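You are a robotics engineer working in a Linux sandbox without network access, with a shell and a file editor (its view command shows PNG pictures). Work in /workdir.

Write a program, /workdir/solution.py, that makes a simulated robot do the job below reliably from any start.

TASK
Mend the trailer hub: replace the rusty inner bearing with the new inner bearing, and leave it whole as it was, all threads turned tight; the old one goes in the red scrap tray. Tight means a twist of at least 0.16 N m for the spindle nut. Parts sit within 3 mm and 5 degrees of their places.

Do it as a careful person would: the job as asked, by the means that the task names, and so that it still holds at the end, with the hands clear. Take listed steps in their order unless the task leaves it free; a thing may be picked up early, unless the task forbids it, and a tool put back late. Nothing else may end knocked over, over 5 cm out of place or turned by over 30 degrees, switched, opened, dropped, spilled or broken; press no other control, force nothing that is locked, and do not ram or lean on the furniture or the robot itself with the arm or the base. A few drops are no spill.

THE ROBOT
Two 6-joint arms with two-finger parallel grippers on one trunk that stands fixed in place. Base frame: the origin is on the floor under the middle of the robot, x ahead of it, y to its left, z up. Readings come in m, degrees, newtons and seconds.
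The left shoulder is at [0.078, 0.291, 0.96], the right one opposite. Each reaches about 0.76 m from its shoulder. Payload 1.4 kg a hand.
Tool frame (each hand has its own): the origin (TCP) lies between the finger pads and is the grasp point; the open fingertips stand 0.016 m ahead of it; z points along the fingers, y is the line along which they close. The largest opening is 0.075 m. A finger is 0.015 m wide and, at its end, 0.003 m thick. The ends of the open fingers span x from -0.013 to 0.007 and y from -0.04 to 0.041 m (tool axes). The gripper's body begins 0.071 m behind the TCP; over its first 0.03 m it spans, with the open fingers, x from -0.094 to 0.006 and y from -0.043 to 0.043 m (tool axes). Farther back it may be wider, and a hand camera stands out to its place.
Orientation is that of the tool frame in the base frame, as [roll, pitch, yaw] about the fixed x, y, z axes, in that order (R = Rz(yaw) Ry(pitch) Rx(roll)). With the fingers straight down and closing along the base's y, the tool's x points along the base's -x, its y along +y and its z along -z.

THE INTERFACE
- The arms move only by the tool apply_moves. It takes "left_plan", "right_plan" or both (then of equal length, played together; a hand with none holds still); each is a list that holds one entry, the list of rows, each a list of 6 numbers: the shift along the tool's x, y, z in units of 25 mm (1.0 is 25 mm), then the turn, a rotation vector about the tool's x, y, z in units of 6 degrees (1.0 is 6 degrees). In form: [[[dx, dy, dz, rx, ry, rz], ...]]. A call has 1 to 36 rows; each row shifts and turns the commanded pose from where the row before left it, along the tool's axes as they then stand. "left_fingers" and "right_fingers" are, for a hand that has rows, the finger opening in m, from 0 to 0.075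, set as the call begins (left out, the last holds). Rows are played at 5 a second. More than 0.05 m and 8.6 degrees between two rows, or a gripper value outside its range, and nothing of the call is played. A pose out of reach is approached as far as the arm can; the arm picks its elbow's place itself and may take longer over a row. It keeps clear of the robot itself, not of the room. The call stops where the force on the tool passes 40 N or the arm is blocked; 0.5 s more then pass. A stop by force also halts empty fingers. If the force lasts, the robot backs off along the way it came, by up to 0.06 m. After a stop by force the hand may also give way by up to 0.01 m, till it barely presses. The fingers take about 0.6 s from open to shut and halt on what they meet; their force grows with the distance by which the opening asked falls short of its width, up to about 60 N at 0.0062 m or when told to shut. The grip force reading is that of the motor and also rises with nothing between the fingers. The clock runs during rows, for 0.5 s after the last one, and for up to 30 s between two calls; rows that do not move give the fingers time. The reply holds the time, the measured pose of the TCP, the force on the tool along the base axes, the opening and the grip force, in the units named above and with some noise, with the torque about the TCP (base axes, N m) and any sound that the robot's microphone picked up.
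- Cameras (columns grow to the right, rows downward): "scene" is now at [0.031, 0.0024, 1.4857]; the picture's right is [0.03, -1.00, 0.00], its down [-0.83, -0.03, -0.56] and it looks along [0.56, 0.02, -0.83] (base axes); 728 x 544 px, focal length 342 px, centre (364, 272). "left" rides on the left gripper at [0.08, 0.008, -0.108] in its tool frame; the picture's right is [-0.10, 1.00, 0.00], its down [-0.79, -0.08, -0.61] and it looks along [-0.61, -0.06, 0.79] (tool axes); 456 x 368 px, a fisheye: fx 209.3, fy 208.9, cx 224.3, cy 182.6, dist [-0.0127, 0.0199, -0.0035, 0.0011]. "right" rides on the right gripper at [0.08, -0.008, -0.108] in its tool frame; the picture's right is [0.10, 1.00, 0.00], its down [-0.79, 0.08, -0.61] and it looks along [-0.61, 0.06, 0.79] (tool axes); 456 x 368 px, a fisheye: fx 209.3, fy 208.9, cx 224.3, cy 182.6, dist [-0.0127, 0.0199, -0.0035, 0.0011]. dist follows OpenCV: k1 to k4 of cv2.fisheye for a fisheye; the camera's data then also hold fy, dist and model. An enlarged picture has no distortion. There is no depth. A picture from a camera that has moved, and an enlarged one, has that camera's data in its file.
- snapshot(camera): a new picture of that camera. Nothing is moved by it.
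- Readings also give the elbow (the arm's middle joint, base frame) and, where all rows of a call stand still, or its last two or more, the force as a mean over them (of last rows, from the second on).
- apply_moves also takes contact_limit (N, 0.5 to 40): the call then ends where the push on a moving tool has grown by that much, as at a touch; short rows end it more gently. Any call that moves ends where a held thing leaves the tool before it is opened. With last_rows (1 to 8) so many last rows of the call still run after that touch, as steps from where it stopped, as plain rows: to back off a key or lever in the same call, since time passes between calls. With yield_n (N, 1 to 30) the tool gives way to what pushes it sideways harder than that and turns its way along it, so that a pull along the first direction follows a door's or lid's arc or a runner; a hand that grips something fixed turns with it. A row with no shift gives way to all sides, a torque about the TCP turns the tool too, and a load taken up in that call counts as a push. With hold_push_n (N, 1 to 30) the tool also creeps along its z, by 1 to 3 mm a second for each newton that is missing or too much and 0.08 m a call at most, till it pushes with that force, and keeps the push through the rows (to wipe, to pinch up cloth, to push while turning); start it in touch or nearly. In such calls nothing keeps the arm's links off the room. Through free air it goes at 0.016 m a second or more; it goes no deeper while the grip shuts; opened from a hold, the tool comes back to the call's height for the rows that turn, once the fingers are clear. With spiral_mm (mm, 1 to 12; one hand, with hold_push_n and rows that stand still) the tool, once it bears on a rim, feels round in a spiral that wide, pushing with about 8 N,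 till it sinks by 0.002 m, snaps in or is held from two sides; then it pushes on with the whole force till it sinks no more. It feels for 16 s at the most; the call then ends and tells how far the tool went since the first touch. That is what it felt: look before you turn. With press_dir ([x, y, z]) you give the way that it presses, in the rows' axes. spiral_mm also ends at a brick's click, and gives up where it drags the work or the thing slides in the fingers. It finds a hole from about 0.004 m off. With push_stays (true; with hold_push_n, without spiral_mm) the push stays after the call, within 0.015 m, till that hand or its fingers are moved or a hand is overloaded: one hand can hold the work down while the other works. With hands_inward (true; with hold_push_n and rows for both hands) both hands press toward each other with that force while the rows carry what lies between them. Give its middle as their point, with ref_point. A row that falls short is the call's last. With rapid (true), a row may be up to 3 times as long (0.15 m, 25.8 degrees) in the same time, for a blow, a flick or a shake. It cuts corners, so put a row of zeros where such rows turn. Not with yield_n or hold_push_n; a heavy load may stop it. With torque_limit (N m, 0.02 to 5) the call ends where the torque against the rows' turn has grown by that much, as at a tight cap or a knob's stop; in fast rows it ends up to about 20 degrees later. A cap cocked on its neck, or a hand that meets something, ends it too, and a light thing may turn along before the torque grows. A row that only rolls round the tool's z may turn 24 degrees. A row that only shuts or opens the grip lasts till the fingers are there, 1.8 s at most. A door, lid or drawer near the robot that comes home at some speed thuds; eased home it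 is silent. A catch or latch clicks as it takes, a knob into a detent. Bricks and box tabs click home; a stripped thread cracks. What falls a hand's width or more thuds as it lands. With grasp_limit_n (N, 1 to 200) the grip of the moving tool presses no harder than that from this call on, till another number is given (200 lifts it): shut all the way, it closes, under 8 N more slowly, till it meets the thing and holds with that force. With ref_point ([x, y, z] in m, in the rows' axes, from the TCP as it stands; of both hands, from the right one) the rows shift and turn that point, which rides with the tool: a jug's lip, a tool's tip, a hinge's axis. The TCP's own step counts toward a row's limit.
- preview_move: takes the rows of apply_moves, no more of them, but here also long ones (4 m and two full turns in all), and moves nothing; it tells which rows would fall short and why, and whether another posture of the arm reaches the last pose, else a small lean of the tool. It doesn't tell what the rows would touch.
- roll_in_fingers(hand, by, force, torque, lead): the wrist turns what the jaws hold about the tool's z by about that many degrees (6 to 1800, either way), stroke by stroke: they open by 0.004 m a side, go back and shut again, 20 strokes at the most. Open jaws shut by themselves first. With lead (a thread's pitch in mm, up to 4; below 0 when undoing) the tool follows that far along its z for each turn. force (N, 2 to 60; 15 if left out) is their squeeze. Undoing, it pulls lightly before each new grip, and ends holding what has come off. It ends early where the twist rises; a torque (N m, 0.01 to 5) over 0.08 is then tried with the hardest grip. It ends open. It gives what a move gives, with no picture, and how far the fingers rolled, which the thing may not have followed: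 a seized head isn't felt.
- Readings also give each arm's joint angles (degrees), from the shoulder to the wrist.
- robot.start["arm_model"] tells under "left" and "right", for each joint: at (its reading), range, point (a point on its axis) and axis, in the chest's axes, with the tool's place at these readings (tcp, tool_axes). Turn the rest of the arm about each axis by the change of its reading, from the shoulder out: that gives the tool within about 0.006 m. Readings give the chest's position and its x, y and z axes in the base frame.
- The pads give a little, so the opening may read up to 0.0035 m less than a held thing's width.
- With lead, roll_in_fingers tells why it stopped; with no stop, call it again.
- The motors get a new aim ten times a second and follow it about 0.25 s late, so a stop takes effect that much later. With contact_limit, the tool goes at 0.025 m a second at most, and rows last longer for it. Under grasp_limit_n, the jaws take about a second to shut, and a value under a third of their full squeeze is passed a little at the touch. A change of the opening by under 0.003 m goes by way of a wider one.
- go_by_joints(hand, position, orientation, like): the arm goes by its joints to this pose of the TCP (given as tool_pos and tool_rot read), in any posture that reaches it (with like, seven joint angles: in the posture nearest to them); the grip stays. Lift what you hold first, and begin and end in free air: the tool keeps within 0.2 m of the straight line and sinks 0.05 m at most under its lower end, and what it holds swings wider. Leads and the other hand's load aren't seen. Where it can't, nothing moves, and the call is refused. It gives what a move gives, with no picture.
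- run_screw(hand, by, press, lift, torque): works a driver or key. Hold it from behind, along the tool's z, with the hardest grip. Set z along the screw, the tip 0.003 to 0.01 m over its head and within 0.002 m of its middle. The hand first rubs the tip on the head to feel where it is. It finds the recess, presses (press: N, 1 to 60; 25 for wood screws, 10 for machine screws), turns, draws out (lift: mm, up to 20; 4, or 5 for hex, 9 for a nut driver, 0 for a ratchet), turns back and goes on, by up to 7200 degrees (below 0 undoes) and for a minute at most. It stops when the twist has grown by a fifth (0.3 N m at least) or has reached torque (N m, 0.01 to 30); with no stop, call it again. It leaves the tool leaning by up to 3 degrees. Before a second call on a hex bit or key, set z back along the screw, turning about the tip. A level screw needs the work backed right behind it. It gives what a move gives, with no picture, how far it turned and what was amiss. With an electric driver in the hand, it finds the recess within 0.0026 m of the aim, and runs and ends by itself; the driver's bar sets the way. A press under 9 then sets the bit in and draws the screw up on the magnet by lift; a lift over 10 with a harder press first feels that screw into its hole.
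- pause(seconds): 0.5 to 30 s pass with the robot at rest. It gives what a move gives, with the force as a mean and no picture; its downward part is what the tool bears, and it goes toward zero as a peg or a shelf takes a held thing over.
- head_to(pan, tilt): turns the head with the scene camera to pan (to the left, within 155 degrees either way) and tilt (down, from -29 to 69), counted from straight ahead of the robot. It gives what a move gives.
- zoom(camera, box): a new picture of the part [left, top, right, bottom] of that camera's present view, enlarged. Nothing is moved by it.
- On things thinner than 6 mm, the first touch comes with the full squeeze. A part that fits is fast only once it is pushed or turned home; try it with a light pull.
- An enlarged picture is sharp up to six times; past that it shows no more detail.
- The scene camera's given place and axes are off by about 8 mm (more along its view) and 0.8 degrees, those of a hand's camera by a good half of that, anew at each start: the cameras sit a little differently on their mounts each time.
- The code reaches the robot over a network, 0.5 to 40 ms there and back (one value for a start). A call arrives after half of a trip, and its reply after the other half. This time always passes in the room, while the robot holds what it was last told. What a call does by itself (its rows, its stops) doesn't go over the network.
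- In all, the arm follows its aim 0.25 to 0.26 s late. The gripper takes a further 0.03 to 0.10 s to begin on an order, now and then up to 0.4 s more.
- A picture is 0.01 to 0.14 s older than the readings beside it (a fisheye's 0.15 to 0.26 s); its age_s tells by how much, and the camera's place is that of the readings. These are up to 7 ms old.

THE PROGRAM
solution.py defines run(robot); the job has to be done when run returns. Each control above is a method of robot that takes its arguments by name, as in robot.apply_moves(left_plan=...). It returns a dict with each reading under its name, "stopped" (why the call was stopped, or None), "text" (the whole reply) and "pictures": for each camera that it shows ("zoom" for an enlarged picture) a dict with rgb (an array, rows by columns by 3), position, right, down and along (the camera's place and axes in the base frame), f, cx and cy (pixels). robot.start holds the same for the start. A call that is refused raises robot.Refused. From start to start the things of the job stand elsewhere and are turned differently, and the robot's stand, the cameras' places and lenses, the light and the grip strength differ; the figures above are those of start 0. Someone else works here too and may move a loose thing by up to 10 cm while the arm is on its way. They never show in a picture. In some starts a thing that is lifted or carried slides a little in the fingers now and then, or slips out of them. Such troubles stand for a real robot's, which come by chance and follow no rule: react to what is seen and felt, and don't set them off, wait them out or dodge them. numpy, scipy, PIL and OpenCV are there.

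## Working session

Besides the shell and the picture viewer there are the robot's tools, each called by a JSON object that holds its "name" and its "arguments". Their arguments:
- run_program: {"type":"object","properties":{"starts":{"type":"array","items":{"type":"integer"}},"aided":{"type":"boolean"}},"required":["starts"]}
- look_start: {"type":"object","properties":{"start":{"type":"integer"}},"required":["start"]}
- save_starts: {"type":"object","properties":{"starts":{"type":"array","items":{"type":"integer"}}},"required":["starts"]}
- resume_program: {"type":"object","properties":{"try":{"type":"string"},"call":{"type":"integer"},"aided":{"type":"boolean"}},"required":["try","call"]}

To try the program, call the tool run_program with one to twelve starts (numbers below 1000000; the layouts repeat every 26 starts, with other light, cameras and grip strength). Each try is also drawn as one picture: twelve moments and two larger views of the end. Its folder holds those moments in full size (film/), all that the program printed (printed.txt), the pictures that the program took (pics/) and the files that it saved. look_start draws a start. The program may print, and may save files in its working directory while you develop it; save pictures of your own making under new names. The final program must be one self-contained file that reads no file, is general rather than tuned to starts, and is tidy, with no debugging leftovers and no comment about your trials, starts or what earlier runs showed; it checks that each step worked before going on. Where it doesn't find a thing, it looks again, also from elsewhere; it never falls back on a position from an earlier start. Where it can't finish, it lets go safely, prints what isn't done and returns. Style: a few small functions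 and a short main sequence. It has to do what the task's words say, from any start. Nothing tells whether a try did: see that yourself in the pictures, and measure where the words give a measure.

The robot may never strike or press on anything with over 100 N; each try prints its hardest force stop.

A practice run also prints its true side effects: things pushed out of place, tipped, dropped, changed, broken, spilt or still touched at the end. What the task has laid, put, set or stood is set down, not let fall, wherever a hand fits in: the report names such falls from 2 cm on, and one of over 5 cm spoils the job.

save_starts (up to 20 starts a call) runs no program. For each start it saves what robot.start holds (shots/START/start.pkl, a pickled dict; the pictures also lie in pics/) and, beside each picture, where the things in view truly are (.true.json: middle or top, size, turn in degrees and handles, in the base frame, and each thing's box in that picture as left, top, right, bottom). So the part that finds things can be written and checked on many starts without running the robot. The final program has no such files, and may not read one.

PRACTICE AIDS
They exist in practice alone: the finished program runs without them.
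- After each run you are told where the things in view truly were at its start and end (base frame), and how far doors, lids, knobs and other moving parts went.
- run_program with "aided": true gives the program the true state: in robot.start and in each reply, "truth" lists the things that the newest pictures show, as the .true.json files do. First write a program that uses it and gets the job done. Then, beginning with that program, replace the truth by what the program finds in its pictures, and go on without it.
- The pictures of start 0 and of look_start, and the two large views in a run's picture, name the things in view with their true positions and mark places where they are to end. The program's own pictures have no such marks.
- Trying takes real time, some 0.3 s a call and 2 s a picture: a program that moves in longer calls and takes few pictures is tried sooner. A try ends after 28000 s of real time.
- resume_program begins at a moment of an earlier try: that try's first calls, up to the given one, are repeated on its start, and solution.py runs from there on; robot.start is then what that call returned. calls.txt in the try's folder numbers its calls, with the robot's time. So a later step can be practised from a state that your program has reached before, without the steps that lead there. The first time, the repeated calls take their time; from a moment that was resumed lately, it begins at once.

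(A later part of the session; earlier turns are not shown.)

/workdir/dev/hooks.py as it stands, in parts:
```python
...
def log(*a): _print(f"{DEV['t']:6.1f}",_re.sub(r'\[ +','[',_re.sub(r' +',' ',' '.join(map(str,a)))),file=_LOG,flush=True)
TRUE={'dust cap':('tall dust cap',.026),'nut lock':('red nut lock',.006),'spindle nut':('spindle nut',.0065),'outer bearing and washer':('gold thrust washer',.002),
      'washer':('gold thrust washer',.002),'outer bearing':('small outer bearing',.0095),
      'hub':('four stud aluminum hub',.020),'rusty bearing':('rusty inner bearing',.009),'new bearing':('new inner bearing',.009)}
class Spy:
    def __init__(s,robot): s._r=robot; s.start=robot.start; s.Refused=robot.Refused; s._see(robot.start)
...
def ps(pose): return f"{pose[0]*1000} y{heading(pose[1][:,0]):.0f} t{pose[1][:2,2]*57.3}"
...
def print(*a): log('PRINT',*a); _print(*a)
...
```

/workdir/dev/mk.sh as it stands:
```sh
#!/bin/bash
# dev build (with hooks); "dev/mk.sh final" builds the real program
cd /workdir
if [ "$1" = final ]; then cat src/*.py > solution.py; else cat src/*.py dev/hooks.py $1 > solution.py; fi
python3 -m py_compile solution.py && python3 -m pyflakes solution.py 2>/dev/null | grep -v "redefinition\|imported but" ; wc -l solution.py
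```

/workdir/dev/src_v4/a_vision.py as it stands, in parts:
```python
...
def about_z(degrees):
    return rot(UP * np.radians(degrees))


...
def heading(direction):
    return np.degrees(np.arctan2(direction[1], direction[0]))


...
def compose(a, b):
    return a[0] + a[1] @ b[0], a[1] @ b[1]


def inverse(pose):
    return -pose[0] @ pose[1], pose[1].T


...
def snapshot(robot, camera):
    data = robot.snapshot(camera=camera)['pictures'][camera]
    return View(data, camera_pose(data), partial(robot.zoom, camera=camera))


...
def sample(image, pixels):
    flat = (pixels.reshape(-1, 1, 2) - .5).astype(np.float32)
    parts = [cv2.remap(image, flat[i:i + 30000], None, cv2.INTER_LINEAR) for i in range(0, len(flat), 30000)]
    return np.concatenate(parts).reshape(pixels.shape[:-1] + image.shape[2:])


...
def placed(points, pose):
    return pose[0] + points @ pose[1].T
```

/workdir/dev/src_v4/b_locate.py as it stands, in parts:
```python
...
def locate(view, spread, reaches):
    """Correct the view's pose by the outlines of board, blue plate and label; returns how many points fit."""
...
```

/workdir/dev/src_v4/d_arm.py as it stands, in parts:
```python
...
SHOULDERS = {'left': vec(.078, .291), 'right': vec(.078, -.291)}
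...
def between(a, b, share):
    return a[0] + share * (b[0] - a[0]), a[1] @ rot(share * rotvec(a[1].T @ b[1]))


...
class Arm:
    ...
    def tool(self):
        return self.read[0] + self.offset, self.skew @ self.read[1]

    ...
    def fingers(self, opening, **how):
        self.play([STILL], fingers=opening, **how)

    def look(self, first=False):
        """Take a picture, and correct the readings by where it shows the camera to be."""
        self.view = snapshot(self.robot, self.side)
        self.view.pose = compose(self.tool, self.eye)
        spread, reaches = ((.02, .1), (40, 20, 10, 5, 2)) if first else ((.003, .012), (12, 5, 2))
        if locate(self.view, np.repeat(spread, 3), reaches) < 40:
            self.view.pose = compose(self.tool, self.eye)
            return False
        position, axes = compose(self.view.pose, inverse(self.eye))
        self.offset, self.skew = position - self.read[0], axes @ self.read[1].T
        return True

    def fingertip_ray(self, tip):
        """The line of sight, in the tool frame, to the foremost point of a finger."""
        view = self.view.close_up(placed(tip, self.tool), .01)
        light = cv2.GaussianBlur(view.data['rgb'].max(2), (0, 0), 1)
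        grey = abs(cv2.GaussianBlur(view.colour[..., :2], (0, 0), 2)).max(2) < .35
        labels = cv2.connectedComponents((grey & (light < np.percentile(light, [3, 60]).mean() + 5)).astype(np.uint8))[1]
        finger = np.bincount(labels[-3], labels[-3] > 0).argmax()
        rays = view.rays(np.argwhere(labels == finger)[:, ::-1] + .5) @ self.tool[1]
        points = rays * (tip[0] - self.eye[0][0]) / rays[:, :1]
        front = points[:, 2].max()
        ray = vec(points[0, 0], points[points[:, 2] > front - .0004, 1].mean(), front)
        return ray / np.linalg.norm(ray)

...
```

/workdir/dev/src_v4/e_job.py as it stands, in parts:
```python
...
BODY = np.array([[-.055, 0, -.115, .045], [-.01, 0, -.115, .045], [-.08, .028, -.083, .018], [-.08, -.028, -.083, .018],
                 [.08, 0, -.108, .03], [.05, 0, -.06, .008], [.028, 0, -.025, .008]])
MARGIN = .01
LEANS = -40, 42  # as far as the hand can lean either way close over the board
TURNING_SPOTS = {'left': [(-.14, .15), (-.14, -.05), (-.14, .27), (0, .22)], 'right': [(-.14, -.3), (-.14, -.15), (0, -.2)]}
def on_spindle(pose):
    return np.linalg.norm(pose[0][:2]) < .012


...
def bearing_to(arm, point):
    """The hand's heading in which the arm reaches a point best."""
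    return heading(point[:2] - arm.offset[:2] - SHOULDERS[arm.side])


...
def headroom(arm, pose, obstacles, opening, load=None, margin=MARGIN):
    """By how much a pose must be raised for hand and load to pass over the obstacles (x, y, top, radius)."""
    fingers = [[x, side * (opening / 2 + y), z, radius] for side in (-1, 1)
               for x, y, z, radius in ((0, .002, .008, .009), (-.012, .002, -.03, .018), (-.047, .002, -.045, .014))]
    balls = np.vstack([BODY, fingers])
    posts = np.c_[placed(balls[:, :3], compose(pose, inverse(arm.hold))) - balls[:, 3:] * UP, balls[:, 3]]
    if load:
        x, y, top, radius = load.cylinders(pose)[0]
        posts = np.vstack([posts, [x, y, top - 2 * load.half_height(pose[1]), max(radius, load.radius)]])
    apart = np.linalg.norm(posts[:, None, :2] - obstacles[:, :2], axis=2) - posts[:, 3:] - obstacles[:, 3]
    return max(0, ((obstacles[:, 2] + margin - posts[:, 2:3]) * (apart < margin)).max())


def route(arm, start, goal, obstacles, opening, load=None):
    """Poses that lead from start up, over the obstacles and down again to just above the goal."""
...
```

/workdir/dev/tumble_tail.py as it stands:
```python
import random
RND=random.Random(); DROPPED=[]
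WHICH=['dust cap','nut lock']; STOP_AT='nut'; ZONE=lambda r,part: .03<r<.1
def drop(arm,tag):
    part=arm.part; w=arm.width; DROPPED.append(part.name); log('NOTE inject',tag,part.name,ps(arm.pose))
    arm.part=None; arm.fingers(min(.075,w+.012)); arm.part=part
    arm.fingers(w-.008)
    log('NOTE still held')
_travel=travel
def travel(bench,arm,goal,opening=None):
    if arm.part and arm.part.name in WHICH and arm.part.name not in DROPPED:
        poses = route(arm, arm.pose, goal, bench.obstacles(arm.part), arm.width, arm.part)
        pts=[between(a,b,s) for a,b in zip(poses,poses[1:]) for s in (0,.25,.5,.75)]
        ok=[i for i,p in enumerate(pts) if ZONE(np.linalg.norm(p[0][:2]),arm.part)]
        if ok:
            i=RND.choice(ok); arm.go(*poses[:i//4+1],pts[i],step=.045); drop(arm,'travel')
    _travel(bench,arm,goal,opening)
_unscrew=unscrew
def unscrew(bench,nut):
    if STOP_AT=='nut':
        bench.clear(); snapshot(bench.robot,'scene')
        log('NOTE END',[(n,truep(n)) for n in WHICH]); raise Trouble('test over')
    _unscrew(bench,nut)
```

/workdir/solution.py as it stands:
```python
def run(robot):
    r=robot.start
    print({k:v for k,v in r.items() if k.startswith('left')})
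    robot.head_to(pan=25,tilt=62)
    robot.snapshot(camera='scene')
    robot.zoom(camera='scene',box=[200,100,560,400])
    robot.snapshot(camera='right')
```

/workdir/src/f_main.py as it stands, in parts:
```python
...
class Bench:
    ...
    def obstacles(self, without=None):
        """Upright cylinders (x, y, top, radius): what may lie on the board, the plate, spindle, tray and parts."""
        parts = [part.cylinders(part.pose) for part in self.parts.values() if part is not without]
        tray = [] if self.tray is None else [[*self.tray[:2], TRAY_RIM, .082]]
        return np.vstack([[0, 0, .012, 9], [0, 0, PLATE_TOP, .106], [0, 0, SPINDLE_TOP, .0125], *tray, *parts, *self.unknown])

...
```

View /tmp/m.png

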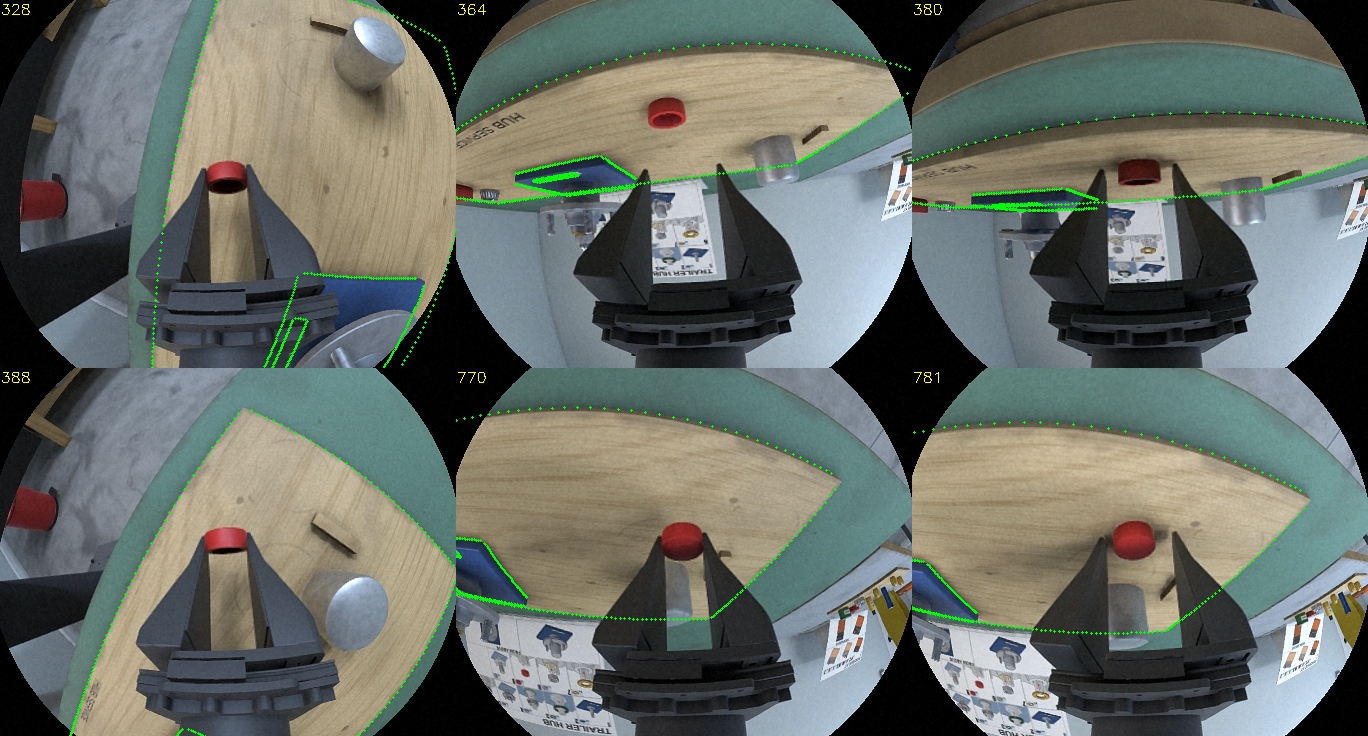

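```bash
cd /workdir; python3 - <<'E'
s=open('src/d_arm.py').read()
a=s.index('    def look(self, first=False):'); b=s.index('    def fingertip_ray')
s=s[:a]+'''    def look(self, first=False):
        """Take a picture, and correct the readings by where it shows the camera to be; search wider if need be."""
        self.view = snapshot(self.robot, self.side)
        for spread, reaches in [((.003, .012), (12, 5, 2)), ((.02, .1), (40, 20, 10, 5, 2))][first:]:
            self.view.pose = compose(self.tool, self.eye)
            if locate(self.view, np.repeat(spread, 3), reaches) >= 40:
                position, axes = compose(self.view.pose, inverse(self.eye))
                self.offset, self.skew = position - self.read[0], axes @ self.read[1].T
                return True
        self.view.pose = compose(self.tool, self.eye)
        return False

'''+s[b:]
open('src/d_arm.py','w').write(s)
s=open('src/e_job.py').read()
s=s.replace('''    balls = np.vstack([BODY, fingers])
    posts = np.c_[placed(balls[:, :3], compose(pose, inverse(arm.hold))) - balls[:, 3:] * UP, balls[:, 3]]
''','''    tool = compose(pose, inverse(arm.hold))
    motor = np.cross(tool[1][:, 2], about_z(bearing_to(arm, placed(WRIST, tool)))[:, 1]) @ tool[1]
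    balls = np.vstack([BODY, fingers, [*WRIST + .075 * motor / np.linalg.norm(motor), .04]])
    posts = np.c_[placed(balls[:, :3], tool) - balls[:, 3:] * UP, balls[:, 3]]
''')
s=s.replace("MARGIN = .01\n","WRIST = vec(0, 0, -.166)  # from here a motor stands out, away from the shoulder\nMARGIN = .01\n")
s=s.replace("LEANS = -40, 42","LEANS = -36, 42")
open('src/e_job.py','w').write(s)
E
python3 - <<'E'
import glob
exec(''.join(open(f).read() for f in sorted(glob.glob('/workdir/src/*.py'))))
R=Rotation.from_euler('xyz',[-171.1,-43.8,100.9],degrees=True).as_matrix(); tool=(vec(.4016,.3059,.807),R)
b=heading(placed(WRIST,tool)[:2]-SHOULDERS['left'])
m=np.cross(tool[1][:,2],about_z(b)[:,1])@R; print(WRIST+.075*m/np.linalg.norm(m))
E
dev/mk.sh dev/tumble_tail.py
```

```text
[-0.04616968  0.05910466 -0.166     ]
1419 solution.py
```

```bash
cd /workdir; sed -i 's/WRIST = vec(0, 0, -.166)/WRIST = vec(-.044, 0, -.166)/; s/WRIST + .075 \* motor/WRIST + .045 * motor/' src/e_job.py; dev/mk.sh dev/tumble_tail.py
```

```text
1419 solution.py
```

{"name": "run_program", "arguments": {"starts": [106,107,108,109,110,111], "aided": true}}

```text
start 106: the program ran to its end; ended at 272 s after 320 calls; force stops 0; side effects: none; picture: runs/043_start106/film.png
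truly, at the start (base frame, m): new inner bearing middle [0.512, -0.042, 0.758], turned -12.0 degrees; four stud aluminum hub middle [0.44, 0.115, 0.805], turned -90.0 degrees; tall dust cap middle [0.44, 0.115, 0.843], turned -90.0 degrees; scrap top [0.335, -0.175, 0.753], turned -90.0 degrees; red scrap tray middle [0.335, -0.175, 0.761], turned -90.0 degrees; spindle stand middle [0.44, 0.115, 0.805], turned -90.0 degrees; hub job board middle [0.405, 0.115, 0.748], turned -90.0 degrees
truly, at the end (base frame, m): new inner bearing middle [0.512, -0.042, 0.758], turned -12.0 degrees; four stud aluminum hub middle [0.439, 0.116, 0.805], turned -90.0 degrees; small outer bearing middle [0.44, 0.115, 0.825], turned -89.0 degrees; gold thrust washer middle [0.44, 0.115, 0.837], turned -89.0 degrees; spindle nut middle [0.44, 0.115, 0.846], turned -90.0 degrees; red nut lock middle [0.309, 0.376, 0.755], turned 39.0 degrees; tall dust cap middle [0.404, 0.396, 0.776], turned 171.0 degrees; scrap top [0.335, -0.175, 0.753], turned -90.0 degrees; red scrap tray middle [0.335, -0.175, 0.761], turned -90.0 degrees
the dust cap slipped from the fingers
the nut lock slipped from the fingers
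Not finished: test over

start 107: the program ran to its end; ended at 234 s after 277 calls; force stops 0; side effects: none; picture: runs/043_start107/film.png
truly, at the start (base frame, m): new inner bearing middle [0.456, 0.008, 0.758], turned -29.0 degrees; four stud aluminum hub middle [0.54, 0.165, 0.805], turned -90.0 degrees; tall dust cap middle [0.54, 0.165, 0.843], turned -90.0 degrees; scrap top [0.435, -0.125, 0.753], turned -90.0 degrees; red scrap tray middle [0.435, -0.125, 0.761], turned -90.0 degrees; hub job board middle [0.505, 0.165, 0.748], turned -90.0 degrees; spindle stand middle [0.54, 0.165, 0.805], turned -90.0 degrees
truly, at the end (base frame, m): new inner bearing middle [0.456, 0.008, 0.758], turned -29.0 degrees; four stud aluminum hub middle [0.54, 0.165, 0.805], turned -92.0 degrees; small outer bearing middle [0.54, 0.165, 0.825], turned -91.0 degrees; gold thrust washer middle [0.54, 0.165, 0.837], turned -91.0 degrees; spindle nut middle [0.54, 0.165, 0.846], turned -90.0 degrees; red nut lock middle [0.41, 0.417, 0.755], turned 37.0 degrees; tall dust cap middle [0.505, 0.438, 0.776], turned 174.0 degrees; scrap top [0.435, -0.125, 0.753], turned -90.0 degrees; red scrap tray middle [0.435, -0.125, 0.761], turned -90.0 degrees
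the dust cap slipped from the fingers
the nut lock slipped from the fingers
Not finished: test over

start 108: the program ran to its end; ended at 419 s after 565 calls; force stops 0; side effects: none; picture: runs/043_start108/film.png
truly, at the start (base frame, m): new inner bearing middle [0.552, -0.045, 0.758], turned -136.0 degrees; four stud aluminum hub middle [0.49, 0.115, 0.805], turned -90.0 degrees; tall dust cap middle [0.49, 0.115, 0.843], turned -90.0 degrees; scrap top [0.405, -0.112, 0.753], turned 132.0 degrees; red scrap tray middle [0.405, -0.112, 0.761], turned 132.0 degrees; hub job board middle [0.455, 0.115, 0.748], turned -90.0 degrees; spindle stand middle [0.49, 0.115, 0.805], turned -90.0 degrees
truly, at the end (base frame, m): new inner bearing middle [0.552, -0.045, 0.758], turned -136.0 degrees; four stud aluminum hub middle [0.489, 0.115, 0.805], turned -90.0 degrees; small outer bearing middle [0.489, 0.115, 0.825], turned -90.0 degrees; gold thrust washer middle [0.489, 0.115, 0.837], turned -90.0 degrees; spindle nut middle [0.49, 0.115, 0.846], turned -90.0 degrees; red nut lock middle [0.357, 0.366, 0.755], turned -81.0 degrees; tall dust cap middle [0.453, 0.387, 0.776], turned -172.0 degrees; scrap top [0.405, -0.112, 0.753], turned 132.0 degrees; red scrap tray middle [0.405, -0.112, 0.761], turned 132.0 degrees
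the dust cap slipped from the fingers
the nut lock slipped from the fingers
Not finished: test over

start 109: the program ran to its end; ended at 974 s after 1761 calls; force stops 0; side effects: none; picture: runs/043_start109/film.png
truly, at the start (base frame, m): new inner bearing middle [0.429, 0.031, 0.758], turned 49.0 degrees; four stud aluminum hub middle [0.54, 0.165, 0.805], turned -90.0 degrees; tall dust cap middle [0.54, 0.165, 0.843], turned -90.0 degrees; scrap top [0.566, -0.048, 0.753], turned 178.0 degrees; red scrap tray middle [0.566, -0.048, 0.761], turned 178.0 degrees
truly, at the end (base frame, m): new inner bearing middle [0.429, 0.031, 0.758], turned 49.0 degrees; four stud aluminum hub middle [0.539, 0.165, 0.805], turned -90.0 degrees; small outer bearing middle [0.54, 0.165, 0.825], turned -90.0 degrees; gold thrust washer middle [0.54, 0.165, 0.837], turned -90.0 degrees; spindle nut middle [0.54, 0.165, 0.846], turned -90.0 degrees; red nut lock middle [0.677, 0.337, 0.751], turned -7.0 degrees; tall dust cap middle [0.505, 0.44, 0.776], turned 101.0 degrees; scrap top [0.566, -0.048, 0.753], turned 178.0 degrees
the dust cap slipped from the fingers
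the nut lock slipped from the fingers
the nut lock is out of reach
the nut lock is not where it should be
the nut lock is not where it should be
the nut lock is not where it should be
the nut lock is out of reach
the nut lock is not where it should be
the nut lock is not where it should be
the nut lock is out of reach
the nut lock is not where it should be
the nut lock is not where it should be
the nut lock is not where it should be
Not finished: the nut lock keeps going astray

start 110: the program ran to its end; ended at 238 s after 412 calls; force stops 0; side effects: none; picture: runs/043_start110/film.png
truly, at the start (base frame, m): new inner bearing middle [0.496, -0.043, 0.758], turned 50.0 degrees; four stud aluminum hub middle [0.54, 0.115, 0.805], turned -90.0 degrees; tall dust cap middle [0.54, 0.115, 0.843], turned -90.0 degrees; scrap top [0.435, -0.175, 0.753], turned -90.0 degrees; red scrap tray middle [0.435, -0.175, 0.761], turned -90.0 degrees; hub job board middle [0.505, 0.115, 0.748], turned -90.0 degrees; spindle stand middle [0.54, 0.115, 0.805], turned -90.0 degrees
truly, at the end (base frame, m): new inner bearing middle [0.496, -0.043, 0.758], turned 50.0 degrees; four stud aluminum hub middle [0.539, 0.115, 0.805], turned -90.0 degrees; small outer bearing middle [0.54, 0.115, 0.825], turned -90.0 degrees; gold thrust washer middle [0.54, 0.115, 0.837], turned -90.0 degrees; spindle nut middle [0.54, 0.115, 0.846], turned -90.0 degrees; red nut lock middle [0.409, 0.367, 0.755], turned 17.0 degrees; tall dust cap middle [0.503, 0.389, 0.776], turned -72.0 degrees; scrap top [0.435, -0.175, 0.753], turned -90.0 degrees; red scrap tray middle [0.435, -0.175, 0.761], turned -90.0 degrees
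the dust cap slipped from the fingers
the nut lock slipped from the fingers
the nut lock is out of reach
Not finished: test over

start 111: the program ran to its end; ended at 250 s after 321 calls; force stops 0; side effects: none; picture: runs/043_start111/film.png
truly, at the start (base frame, m): new inner bearing middle [0.607, 0.044, 0.758], turned 90.0 degrees; four stud aluminum hub middle [0.54, 0.165, 0.805], turned -90.0 degrees; tall dust cap middle [0.54, 0.165, 0.843], turned -90.0 degrees; scrap top [0.435, -0.125, 0.753], turned -90.0 degrees; red scrap tray middle [0.435, -0.125, 0.761], turned -90.0 degrees; hub job board middle [0.505, 0.165, 0.748], turned -90.0 degrees; spindle stand middle [0.54, 0.165, 0.805], turned -90.0 degrees
truly, at the end (base frame, m): new inner bearing middle [0.607, 0.044, 0.758], turned 90.0 degrees; four stud aluminum hub middle [0.539, 0.165, 0.805], turned -90.0 degrees; small outer bearing middle [0.54, 0.165, 0.825], turned -90.0 degrees; gold thrust washer middle [0.54, 0.165, 0.837], turned -90.0 degrees; spindle nut middle [0.54, 0.165, 0.846], turned -90.0 degrees; red nut lock middle [0.41, 0.42, 0.755], turned -69.0 degrees; tall dust cap middle [0.505, 0.438, 0.776], turned 135.0 degrees; scrap top [0.435, -0.125, 0.753], turned -90.0 degrees; red scrap tray middle [0.435, -0.125, 0.761], turned -90.0 degrees
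the dust cap slipped from the fingers
the nut lock slipped from the fingers
Not finished: test over
```

```bash
cd /workdir; cat > dev/tb.sh <<'E'
#!/bin/bash
for r in /workdir/runs/$1*; do echo "-- $(basename $r)"; grep -E "TURN|PRINT|HEARD|ODD|look FAILED .0. 0. 0.. .0. 0. 0..$|STOP|NOTE" $r/log.txt | grep -vE "see |slipped|HEARD (pop|snap)|find new|END|test over|feel True|torque grew" | sed -E 's/array//g; s/ previews.*call/ #/; s/ t\[[^]]*\]//g; s/pick \[[^]]*\]/pick/; s/\.[0-9]([] ,])/\1/g; s/NOTE //; s/(dust|nut|spindle) (cap|lock|nut)/\2/; s/[(),'"'"']//g' | cut -c1-${2:-150} | head -${3:-24}; done
E
chmod +x dev/tb.sh; dev/tb.sh 043
```

```text
-- 043_start106
  48 inject travel cap [-8 63. 174] y-17
  56 find cap [-17 153 -5] y180 true [-20. 151. 53.] 98 180
  56 === TURN left cap [-17 153 -5] y180 tilt 179 pick y180 yY 90 -> [-146 125. 26] y-105 tilt 102 yY 165 # 82
 110 find cap [-141. 138 20. ] y82 true [-135. 160. 54.] 165 90
 110 === TURN left cap [-141. 138 20. ] y82 tilt 90 pick y-105 yY 165 -> [-141 144 57] y72 tilt 12 yY 162 # 138
 165 find cap [-138 161 48] y0 true [-138. 160. 53.] 150 0
 224 inject travel lock [-25 50 135. ] y-18
 233 find lock [-26 55 65] y-0 true [-27. 54. 70.] -82 0
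-- 043_start107
  52 inject travel cap [-10. 59 174] y-8
  61 find cap [-84 165 21. ] y-54 true [-101. 183. 54.] 37 90
  61 === TURN left cap [-84 165 21. ] y-54 tilt 89 pick y-53 yY 37 -> [-130 154 59] y24 tilt 24 yY 114 # 88
 114 find cap [-161 148 47] y-0 true [-160. 147. 53.] 159 0
 174 inject travel lock [-25 51 132] y-8
 194 find lock [-24 55 64] y0 true [-26. 53. 70.] -83 0
-- 043_start108
  51 inject travel cap [-14 95 151] y-10
  59 find cap [-13 203 -4. ] y180 true [-15. 201. 53.] 79 180
  59 === TURN left cap [-13 203 -4. ] y180 tilt 179 pick y180 yY 90 -> [-146 125. 26] y-105 tilt 102 yY 165 # 92
 113 find cap [-139 136 20] y75 true [-133. 158. 54.] 164 90
 113 === TURN left cap [-139 136 20] y75 tilt 90 pick y-106 yY 164 -> [-141 144 57] y75 tilt 12 yY 165 # 149
 169 find cap [-139 157 48] y-0 true [-138. 156. 53.] 170 0
 226 inject travel lock [-26. 50. 135] y-15
 234 find lock [-62 108 -5] y180 true [-64. 106. 12.] -127 180
 234 === TURN left lock [-62 108 -5] y180 tilt 179 pick y180 yY 90 -> [-140 155 13] y94 tilt 102 yY 4 # 290
 252  look FAILED [0. 0. 0.] [0. 0. 0.]
 273 find lock [-139 166. -6] y120 true [-140. 164. 12.] 149 180
 273 === TURN left lock [-139 166. -6] y120 tilt 179 pick y180 yY 90 -> [-134 151 13] y-166 tilt 102 yY 104 # 347
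 311 find lock [-125 149 -5] y180 true [-126. 148. 12.] 154 180
 311 === TURN left lock [-125 149 -5] y180 tilt 179 pick y180 yY 90 -> [-140 155 13] y93 tilt 102 yY 3 # 411
 349 find lock [-138 152 9] y95 true [-138. 145. 20.] 2 90
 349 === TURN left lock [-138 152 9] y95 tilt 90 pick y-88 yY 2 -> [-140 151 14] y-86 tilt 12 yY 4 # 474
 366  look FAILED [0. 0. 0.] [0. 0. 0.]
 367  look FAILED [0. 0. 0.] [0. 0. 0.]
 368  look FAILED [0. 0. 0.] [0. 0. 0.]
 377 feel False lock [-1 0 1] [0 -3 0] w 0.0256
 388 find lock [-140 148 6] y-60 true [-140. 146. 12.] -103 0
-- 043_start109
  48 inject travel cap [-9 69 164] y-6
  56 find cap [-53 197 21] y125 true [-69. 215. 54.] 33 90
  56 === TURN left cap [-53 197 21] y125 tilt 91 pick y124 yY 34 -> [-129 154 59] y24 tilt 26 yY 114 # 91
 112 find cap [-147 148 47] y-0 true [-147. 146. 53.] 86 0
 169 inject travel lock [-21 44 135] y-9
 216 find lock [134 174 15] y0 true [137. 172. 9.] -7 149
 243 PRINT the lock is out of reach
 288 find lock [128. 174 6] y-7 true [137. 172. 9.] -7 149
 288 === TURN left lock [128. 174 6] y-7 tilt 108 pick y177 yY 87 -> [-140 147. 17] y84 tilt 30 yY 174 # 501
 301  look FAILED [0. 0. 0.] [0. 0. 0.]
 301 PRINT the lock is not where it should be
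 347 find lock [122. 166 15] y18 true [137. 172. 9.] -7 149
 347 === TURN left lock [122. 166 15] y18 tilt 94 pick y-162 yY 108 -> [-140 148 15] y84 tilt 16 yY 174 # 592
 360 PRINT the lock is not where it should be
 409 find lock [132. 172 3] y15 true [137. 172. 9.] -7 149
 409 === TURN left lock [132. 172 3] y15 tilt 94 pick y-165 yY 105 -> [-140 148 15] y84 tilt 16 yY 174 # 683
 422 PRINT the lock is not where it should be
 473 find lock [144 175 3] y0 true [137. 172. 9.] -7 149
 494 PRINT the lock is out of reach
 554 find lock [124 168. 4] y-16 true [137. 172. 9.] -7 149
 554 === TURN left lock [124 168. 4] y-16 tilt 147 pick y179 yY 89 -> [-140 144 16] y84 tilt 69 yY 174 # 999
 567  look FAILED [0. 0. 0.] [0. 0. 0.]
 569  look FAILED [0. 0. 0.] [0. 0. 0.]
 570  look FAILED [0. 0. 0.] [0. 0. 0.]
-- 043_start110
  46 inject travel cap [-7 62 171] y-13
  54 find cap [-23 181 23] y-85 true [-27. 205. 54.] -174 90
  54 === TURN left cap [-23 181 23] y-85 tilt 90 pick y-84 yY 6 -> [-139 139. 59] y-85 tilt 25 yY 5 # 79
  98 feel False cap [-7 -0 3] [-0. 6 0. ] w 0.0542
  99 feel False cap [-0 -0 0] [0. 0. 0.] w 0.0542
 100  look FAILED [0. 0. 0.] [0. 0. 0.]
 104  look FAILED [0. 0. 0.] [0. 0. 0.]
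 104 feel False cap [0 -0 0] [0. 0. 0.] w 0.0542
 113 find cap [-142 166 47] y-0 true [-141. 165. 53.] -87 0
 168 inject travel lock [-17 32 133] y-17
 177 find lock [143 210 4] y-0 true [144. 209. 3.] 7 0
 200 PRINT the lock is out of reach
 205 find lock [129 203 18] y-0 true [144. 209. 3.] 7 0
-- 043_start111
  47 inject travel cap [-10 84 171] y-5
  55 find cap [-50 201 22] y-30 true [-74. 211. 54.] 59 90
  55 === TURN left cap [-50 201 22] y-30 tilt 89 pick y-31 yY 59 -> [-131 163 58] y59 tilt 37 yY 149 # 88
 108 find cap [-157 129 47] y-0 true [-156. 128. 53.] 117 0
 166 inject travel lock [-46 90 93] y-2
 174 find lock [-46 109. 8] y90 true [-47. 101. 20.] 0 90
 174 === TURN left lock [-46 109. 8] y90 tilt 89 pick y90 yY -180 -> [-139 152 16] y84 tilt 24 yY 174 # 220
 214 find lock [-143 147 7] y-0 true [-143. 146. 12.] -87 0
```

```bash
cd /workdir; cp -r src dev/src_v5; cat > dev/tumble2_tail.py <<'E'
import random
RND=random.Random(); DROPPED=[]
PLAN={n:RND.choice(['out','in']) for n in RND.sample(['spindle nut','washer','outer bearing'],2)}
PLAN.update(RND.choice([{'hub':'out'},{'hub':'in'},{'rusty bearing':'out'},{'new bearing':'in'}]))
ZONE=lambda r,part: .025<r<.11
def drop(arm,tag):
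    part=arm.part; w=arm.width; DROPPED.append(part.name); log('NOTE inject',tag,part.name,ps(arm.pose))
    arm.part=None; arm.fingers(min(.075,w+.012)); arm.part=part
    arm.fingers(w-.008)
    log('NOTE still held')
_travel=travel
def travel(bench,arm,goal,opening=None):
    way='in' if on_spindle(goal) else 'out'
    if arm.part and PLAN.get(arm.part.name)==way and arm.part.name not in DROPPED:
        poses = route(arm, arm.pose, goal, bench.obstacles(arm.part), arm.width, arm.part)
        pts=[between(a,b,s) for a,b in zip(poses,poses[1:]) for s in (0,.25,.5,.75)]
        ok=[i for i,p in enumerate(pts) if ZONE(np.linalg.norm(p[0][:2]),arm.part)]
        if ok:
            i=RND.choice(ok); arm.go(*poses[:i//4+1],pts[i],step=.045); drop(arm,way)
    _travel(bench,arm,goal,opening)
E
dev/mk.sh dev/tumble2_tail.py
```

```text
1416 solution.py
```

{"name": "run_program", "arguments": {"starts": [112,113,114,115,116,117], "aided": true}}

```text
start 112: the program ran to its end; ended at 634 s after 820 calls; force stops 6, the hardest at 45 N; side effects: none; picture: runs/044_start112/film.png
truly, at the start (base frame, m): new inner bearing middle [0.501, 0.012, 0.758], turned 78.0 degrees; four stud aluminum hub middle [0.49, 0.165, 0.805], turned -90.0 degrees; tall dust cap middle [0.49, 0.165, 0.843], turned -90.0 degrees; scrap top [0.376, -0.013, 0.753], turned -165.0 degrees; red scrap tray middle [0.376, -0.013, 0.761], turned -165.0 degrees; hub job board middle [0.455, 0.165, 0.748], turned -90.0 degrees; spindle stand middle [0.49, 0.165, 0.805], turned -90.0 degrees
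truly, at the end (base frame, m): four stud aluminum hub middle [0.491, 0.165, 0.805], turned -93.0 degrees; small outer bearing middle [0.491, 0.165, 0.825], turned -147.0 degrees; gold thrust washer middle [0.395, 0.186, 0.751], turned -78.0 degrees; spindle nut middle [0.362, 0.342, 0.755], turned 0.0 degrees; red nut lock middle [0.361, 0.415, 0.755], turned -48.0 degrees; tall dust cap middle [0.453, 0.437, 0.776], turned -52.0 degrees; rusty inner bearing middle [0.375, -0.011, 0.762], turned -117.0 degrees; scrap top [0.373, -0.017, 0.753], turned -165.0 degrees; hub job board middle [0.455, 0.165, 0.748], turned -90.0 degrees
the hub slipped from the fingers
the outer bearing slipped from the fingers
the washer slipped from the fingers
the fingers have no room round the washer
left arm: stopped in row 4 (left hand): the force on the tool passed its limit at 40 N (the readings are from after the stop); the commanded pose is now the measured one
the fingers have no room round the washer
left arm: stopped in row 3 (left hand): the force on the tool passed its limit at 45 N (the readings are from after the stop); the commanded pose is now the measured one
the fingers have no room round the washer
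the fingers have no room round the washer
the fingers have no room round the washer
left arm: stopped in row 4 (left hand): the force on the tool passed its limit at 40 N (the readings are from after the stop); the commanded pose is now the measured one
left arm: stopped in row 4 (left hand): the force on the tool passed its limit at 40 N (the readings are from after the stop); the commanded pose is now the measured one
left arm: stopped in row 4 (left hand): the force on the tool passed its limit at 40 N (the readings are from after the stop); the commanded pose is now the measured one
left arm: stopped in row 4 (left hand): the force on the tool passed its limit at 40 N (the readings are from after the stop); the commanded pose is now the measured one
Not finished: the washer keeps going astray

start 113: the program ran to its end; ended at 836 s after 979 calls; force stops 0; side effects: none; picture: runs/044_start113/film.png
truly, at the start (base frame, m): new inner bearing middle [0.552, -0.034, 0.758], turned 123.0 degrees; four stud aluminum hub middle [0.49, 0.115, 0.805], turned -90.0 degrees; tall dust cap middle [0.49, 0.115, 0.843], turned -90.0 degrees; scrap top [0.385, -0.175, 0.753], turned -90.0 degrees; red scrap tray middle [0.385, -0.175, 0.761], turned -90.0 degrees; hub job board middle [0.455, 0.115, 0.748], turned -90.0 degrees; spindle stand middle [0.49, 0.115, 0.805], turned -90.0 degrees
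truly, at the end (base frame, m): four stud aluminum hub middle [0.49, 0.115, 0.805], turned -90.0 degrees; tall dust cap middle [0.49, 0.115, 0.843], turned -90.0 degrees; rusty inner bearing middle [0.387, -0.174, 0.762], turned -125.0 degrees; scrap top [0.386, -0.174, 0.753], turned -90.0 degrees; red scrap tray middle [0.386, -0.174, 0.761], turned -90.0 degrees
the spindle nut slipped from the fingers
the spindle nut slipped from the fingers
the hub slipped from the fingers
the washer slipped from the fingers

start 114: the program ran to its end; ended at 328 s after 316 calls; force stops 8, the hardest at 55 N; side effects: none; picture: runs/044_start114/film.png
truly, at the start (base frame, m): new inner bearing middle [0.487, -0.089, 0.758], turned -177.0 degrees; four stud aluminum hub middle [0.49, 0.165, 0.805], turned -90.0 degrees; tall dust cap middle [0.49, 0.165, 0.843], turned -90.0 degrees; scrap top [0.385, -0.125, 0.753], turned -90.0 degrees; red scrap tray middle [0.385, -0.125, 0.761], turned -90.0 degrees; hub job board middle [0.455, 0.165, 0.748], turned -90.0 degrees; spindle stand middle [0.49, 0.165, 0.805], turned -90.0 degrees
truly, at the end (base frame, m): new inner bearing middle [0.487, -0.089, 0.758], turned -177.0 degrees; four stud aluminum hub middle [0.49, 0.164, 0.805], turned -88.0 degrees; small outer bearing middle [0.49, 0.165, 0.825], turned -76.0 degrees; gold thrust washer middle [0.49, 0.165, 0.837], turned -82.0 degrees; spindle nut middle [0.44, 0.234, 0.769], turned -10.0 degrees; red nut lock middle [0.359, 0.419, 0.755], turned -48.0 degrees; tall dust cap middle [0.453, 0.44, 0.776], turned -52.0 degrees; scrap top [0.385, -0.125, 0.753], turned -90.0 degrees; red scrap tray middle [0.385, -0.125, 0.761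], turned -90.0 degrees
the spindle nut slipped from the fingers
the fingers have no room round the spindle nut
the fingers have no room round the spindle nut
the fingers have no room round the spindle nut
left arm: stopped in row 4 (left hand): the force on the tool passed its limit at 43 N (the readings are from after the stop); the commanded pose is now the measured one
left arm: stopped in row 4 (left hand): the force on the tool passed its limit at 44 N (the readings are from after the stop); the commanded pose is now the measured one
left arm: stopped in row 4 (left hand): the force on the tool passed its limit at 40 N (the readings are from after the stop); the commanded pose is now the measured one
left arm: stopped in row 4 (left hand): the force on the tool passed its limit at 40 N (the readings are from after the stop); the commanded pose is now the measured one
left arm: stopped in row 4 (left hand): the force on the tool passed its limit at 40 N (the readings are from after the stop); the commanded pose is now the measured one
left arm: stopped in row 4 (left hand): the force on the tool passed its limit at 50 N (the readings are from after the stop); the commanded pose is now the measured one
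left arm: stopped in row 4 (left hand): the force on the tool passed its limit at 55 N (the readings are from after the stop); the commanded pose is now the measured one
left arm: stopped in row 4 (left hand): the force on the tool passed its limit at 43 N (the readings are from after the stop); the commanded pose is now the measured one
Not finished: the spindle nut keeps going astray

start 115: the program ran to its end; ended at 337 s after 361 calls; force stops 4, the hardest at 52 N; side effects: none; picture: runs/044_start115/film.png
truly, at the start (base frame, m): new inner bearing middle [0.579, -0.043, 0.758], turned -5.0 degrees; four stud aluminum hub middle [0.54, 0.165, 0.805], turned -90.0 degrees; tall dust cap middle [0.54, 0.165, 0.843], turned -90.0 degrees; scrap top [0.435, -0.125, 0.753], turned -90.0 degrees; red scrap tray middle [0.435, -0.125, 0.761], turned -90.0 degrees; hub job board middle [0.505, 0.165, 0.748], turned -90.0 degrees; spindle stand middle [0.54, 0.165, 0.805], turned -90.0 degrees
truly, at the end (base frame, m): new inner bearing middle [0.579, -0.043, 0.758], turned -5.0 degrees; four stud aluminum hub middle [0.54, 0.164, 0.805], turned -83.0 degrees; small outer bearing middle [0.541, 0.164, 0.825], turned -75.0 degrees; gold thrust washer middle [0.541, 0.164, 0.837], turned -74.0 degrees; spindle nut middle [0.491, 0.233, 0.769], turned -9.0 degrees; red nut lock middle [0.409, 0.42, 0.755], turned -54.0 degrees; tall dust cap middle [0.507, 0.443, 0.776], turned -56.0 degrees; scrap top [0.435, -0.125, 0.753], turned -90.0 degrees; red scrap tray middle [0.435, -0.125, 0.761], turned -90.0 degrees
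truly, parts that move: window handle turns from 0 (shut) to 90 (open) degrees: 0 at the start, 0 to 0 on the way, 0 at the end
the spindle nut slipped from the fingers
the fingers have no room round the spindle nut
the fingers have no room round the spindle nut
the fingers have no room round the spindle nut
left arm: stopped in row 4 (left hand): the force on the tool passed its limit at 40 N (the readings are from after the stop); the commanded pose is now the measured one
left arm: stopped in row 4 (left hand): the force on the tool passed its limit at 52 N (the readings are from after the stop); the commanded pose is now the measured one
left arm: stopped in row 4 (left hand): the force on the tool passed its limit at 40 N (the readings are from after the stop); the commanded pose is now the measured one
left arm: stopped in row 4 (left hand): the force on the tool passed its limit at 40 N (the readings are from after the stop); the commanded pose is now the measured one
the fingers have no room round the spindle nut
the fingers have no room round the spindle nut
the fingers have no room round the spindle nut
the fingers have no room round the spindle nut
Not finished: the spindle nut keeps going astray

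start 116: the program ran to its end; ended at 1988 s after 2459 calls; force stops 0; side effects: none; picture: runs/044_start116/film.png
truly, at the start (base frame, m): new inner bearing middle [0.511, 0.049, 0.758], turned -101.0 degrees; four stud aluminum hub middle [0.54, 0.165, 0.805], turned -90.0 degrees; tall dust cap middle [0.54, 0.165, 0.843], turned -90.0 degrees; scrap top [0.435, -0.125, 0.753], turned -90.0 degrees; red scrap tray middle [0.435, -0.125, 0.761], turned -90.0 degrees; hub job board middle [0.505, 0.165, 0.748], turned -90.0 degrees; spindle stand middle [0.54, 0.165, 0.805], turned -90.0 degrees
truly, at the end (base frame, m): green grease seal middle [0.539, 0.165, 0.775], turned -90.0 degrees; new inner bearing middle [0.511, 0.049, 0.758], turned -101.0 degrees; four stud aluminum hub middle [0.542, 0.224, 0.806], turned -88.0 degrees; small outer bearing middle [0.409, 0.27, 0.758], turned -6.0 degrees; gold thrust washer middle [0.404, 0.197, 0.751], turned -137.0 degrees; spindle nut middle [0.411, 0.342, 0.755], turned 0.0 degrees; red nut lock middle [0.41, 0.416, 0.755], turned -53.0 degrees; tall dust cap middle [0.504, 0.433, 0.776], turned -56.0 degrees; rusty inner bearing middle [0.54, 0.164, 0.79], turned -89.0 degrees; scrap top [0.435, -0.125, 0.753], turned -90.0 degrees; red scrap tray middle [0.435, -0.125, 0.761], turned -90.0 degrees
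truly, parts that move: window handle turns from 0 (shut) to 90 (open) degrees: 0 at the start, 0 to 0 on the way, 0 at the end
the washer slipped from the fingers
the outer bearing slipped from the fingers
the hub slipped from the fingers
the hub is not where it should be
the hub is not where it should be
the hub is not where it should be
the hub is not where it should be
the hub is not where it should be
the hub is not where it should be
the hub is not where it should be
the hub is not where it should be
the hub is not where it should be
the hub is out of reach
the hub is not where it should be
Not finished: the hub keeps going astray

start 117: the program ran to its end; ended at 1501 s after 2025 calls; force stops 0; side effects: none; picture: runs/044_start117/film.png
truly, at the start (base frame, m): new inner bearing middle [0.58, 0.045, 0.758], turned 7.0 degrees; four stud aluminum hub middle [0.49, 0.165, 0.805], turned -90.0 degrees; tall dust cap middle [0.49, 0.165, 0.843], turned -90.0 degrees; scrap top [0.385, -0.125, 0.753], turned -90.0 degrees; red scrap tray middle [0.385, -0.125, 0.761], turned -90.0 degrees; hub job board middle [0.455, 0.165, 0.748], turned -90.0 degrees; spindle stand middle [0.49, 0.165, 0.805], turned -90.0 degrees
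truly, at the end (base frame, m): four stud aluminum hub middle [0.491, 0.165, 0.805], turned -90.0 degrees; tall dust cap middle [0.491, 0.165, 0.843], turned -90.0 degrees; rusty inner bearing middle [0.386, -0.123, 0.762], turned -124.0 degrees; scrap top [0.385, -0.125, 0.753], turned -90.0 degrees; red scrap tray middle [0.385, -0.125, 0.761], turned -90.0 degrees; hub job board middle [0.455, 0.165, 0.748], turned -90.0 degrees
the hub slipped from the fingers
the hub is not where it should be
the hub is out of reach
the hub is not where it should be
the fingers have no room round the hub
the hub is not where it should be
the fingers have no room round the hub
the hub is not where it should be
the fingers have no room round the hub
the hub is out of reach
the washer slipped from the fingers
the fingers have no room round the washer
the spindle nut slipped from the fingers
the dust cap is not where it should be
```

```bash
cd /workdir; dev/tb.sh 044 125 16 | grep -v "PRINT left arm"
```

```text
-- 044_start112
 306 inject out hub [1 107 174. ] y0
 307  HEARD thud
 314 find hub [-2 105 55] y-0 true [1. 105. 53.] -90 0
 450 inject in outer bearing [-73 60 117] y-10
 452  HEARD thud
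 458 find outer bearing [-96 84 19] y141 true [-88.  78.  29] -103 72
 458 === TURN left outer bearing [-96 84 19] y141 tilt 73 pick y-34 yY 56 -> [-160. 120. 19.] y-81 tilt 0 yY 9 # 566
 481  look FAILED [0. 0. 0.] [0. 0. 0.]
 482  look FAILED [0. 0. 0.] [0. 0. 0.]
 485  look FAILED [0. 0. 0.] [0. 0. 0.]
 503 find outer bearing [-161 122 12] y120 true [-162.  120.  18] -120 0
 560 inject in washer [-87 23 96] y-18
 567 find washer [-96 21 1] y-0 true [-95. 21. 4.] -78 0
 581 PRINT the fingers have no room round the washer
 586  STOP stopped in row 4 left hand: the force on the tool passed i
-- 044_start113
 243 inject out nut [-27 39 135] y-18
 252 find nut [96 203. 13] y20 true [96.  202.  12] 18 180
 285  STOP stopped in row 11 left hand: the held thing left the tool;
 290 find nut [-60 189 13] y150 true [-58.  189.  12] 6 180
 472 inject in hub [-2 102 176] y0
 481 find hub [-9 103 56] y3 true [-6. 104. 53.] -87 0
 568 inject in washer [-87. 20 96. ] y-27
 576 find washer [-94 16 10] y164 true [-92. 17. 11.] -93 23
-- 044_start114
 243 inject out nut [-49 68 113] y-10
 244  HEARD thud
 251 find nut [-51 69 26] y111 true [-50.  69.  26] -10 0
 277 PRINT the fingers have no room round the nut
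 283 PRINT the fingers have no room round the nut
 290 PRINT the fingers have no room round the nut
 295  STOP stopped in row 4 left hand: the force on the tool passed i
 299  STOP stopped in row 4 left hand: the force on the tool passed i
 303  STOP stopped in row 4 left hand: the force on the tool passed i
 307  STOP stopped in row 4 left hand: the force on the tool passed i
 311  STOP stopped in row 4 left hand: the force on the tool passed i
-- 044_start115
 245 inject out nut [-51 67 110] y-9
 247  HEARD thud
 254 find nut [-51 68 26] y-9 true [-49.  68.  26] -9 0
 280 PRINT the fingers have no room round the nut
 286 PRINT the fingers have no room round the nut
 292 PRINT the fingers have no room round the nut
 298  STOP stopped in row 4 left hand: the force on the tool passed i
 302  STOP stopped in row 4 left hand: the force on the tool passed i
 305  STOP stopped in row 4 left hand: the force on the tool passed i
 309  STOP stopped in row 4 left hand: the force on the tool passed i
 315 PRINT the fingers have no room round the nut
 320 PRINT the fingers have no room round the nut
-- 044_start116
 266 inject out washer [-34 7 125] y-15
 274 find washer [-47 10 66] y180 true [-44. 11. 67.] -93 15
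 316 inject out outer bearing [-78. 63 119] y-9
 324 find outer bearing [-91 62 22] y162 true [-84.  62.  28] -86 42
 324 === TURN left outer bearing [-91 62 22] y162 tilt 43 pick y-2 yY 88 -> [-145. 115. 19.] y78 tilt 0 yY 168 # 350
 370 find outer bearing [-142 115 12] y-60 true [-143.  113.  18] -4 0
 416 inject out hub [4 52 176. ] y1
 498 find hub [2 72 69] y98 true [2. 59. 77.] -88 53
 514 PRINT the hub is not where it should be
 612 find hub [-118 -215. 59] y-109 true [2. 59. 77.] -88 53
 632 PRINT the hub is not where it should be
 738 find hub [4 70 66] y93 true [2. 59. 77.] -88 53
 755 PRINT the hub is not where it should be
 904 find hub [-203 455 51] y143 true [2. 59. 77.] -88 53
 931 PRINT the hub is not where it should be
1068 find hub [-205 478 49] y112 true [2. 59. 77.] -88 53
-- 044_start117
 399 inject in hub [2 32 178] y-0
 481 find hub [-9 73. 73] y104 true [-5. 59. 77.] -92 53
 500 PRINT the hub is not where it should be
 579 find hub [18 62 80] y-14 true [-5. 59. 77.] -92 53
 610 PRINT the hub is out of reach
 715 find hub [-139 -214 56] y-33 true [-5. 59. 77.] -92 53
 734 PRINT the hub is not where it should be
 832 find hub [-15 63 77] y127 true [-5. 59. 77.] -92 53
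 854 PRINT the fingers have no room round the hub
 858 PRINT the hub is not where it should be
 916 find hub [-7 71 75] y174 true [-5. 65. 78.] -99 43
 939 PRINT the fingers have no room round the hub
 943 PRINT the hub is not where it should be
 978 find hub [-16 74 79] y131 true [-3. 69. 78.] -97 36
 978 === TURN left hub [-16 74 79] y131 tilt 35 pick y-50 yY 40 -> [-15. 155. 53.] y-77 tilt 0 yY 13 # 1349
1001 PRINT the fingers have no room round the hub
```

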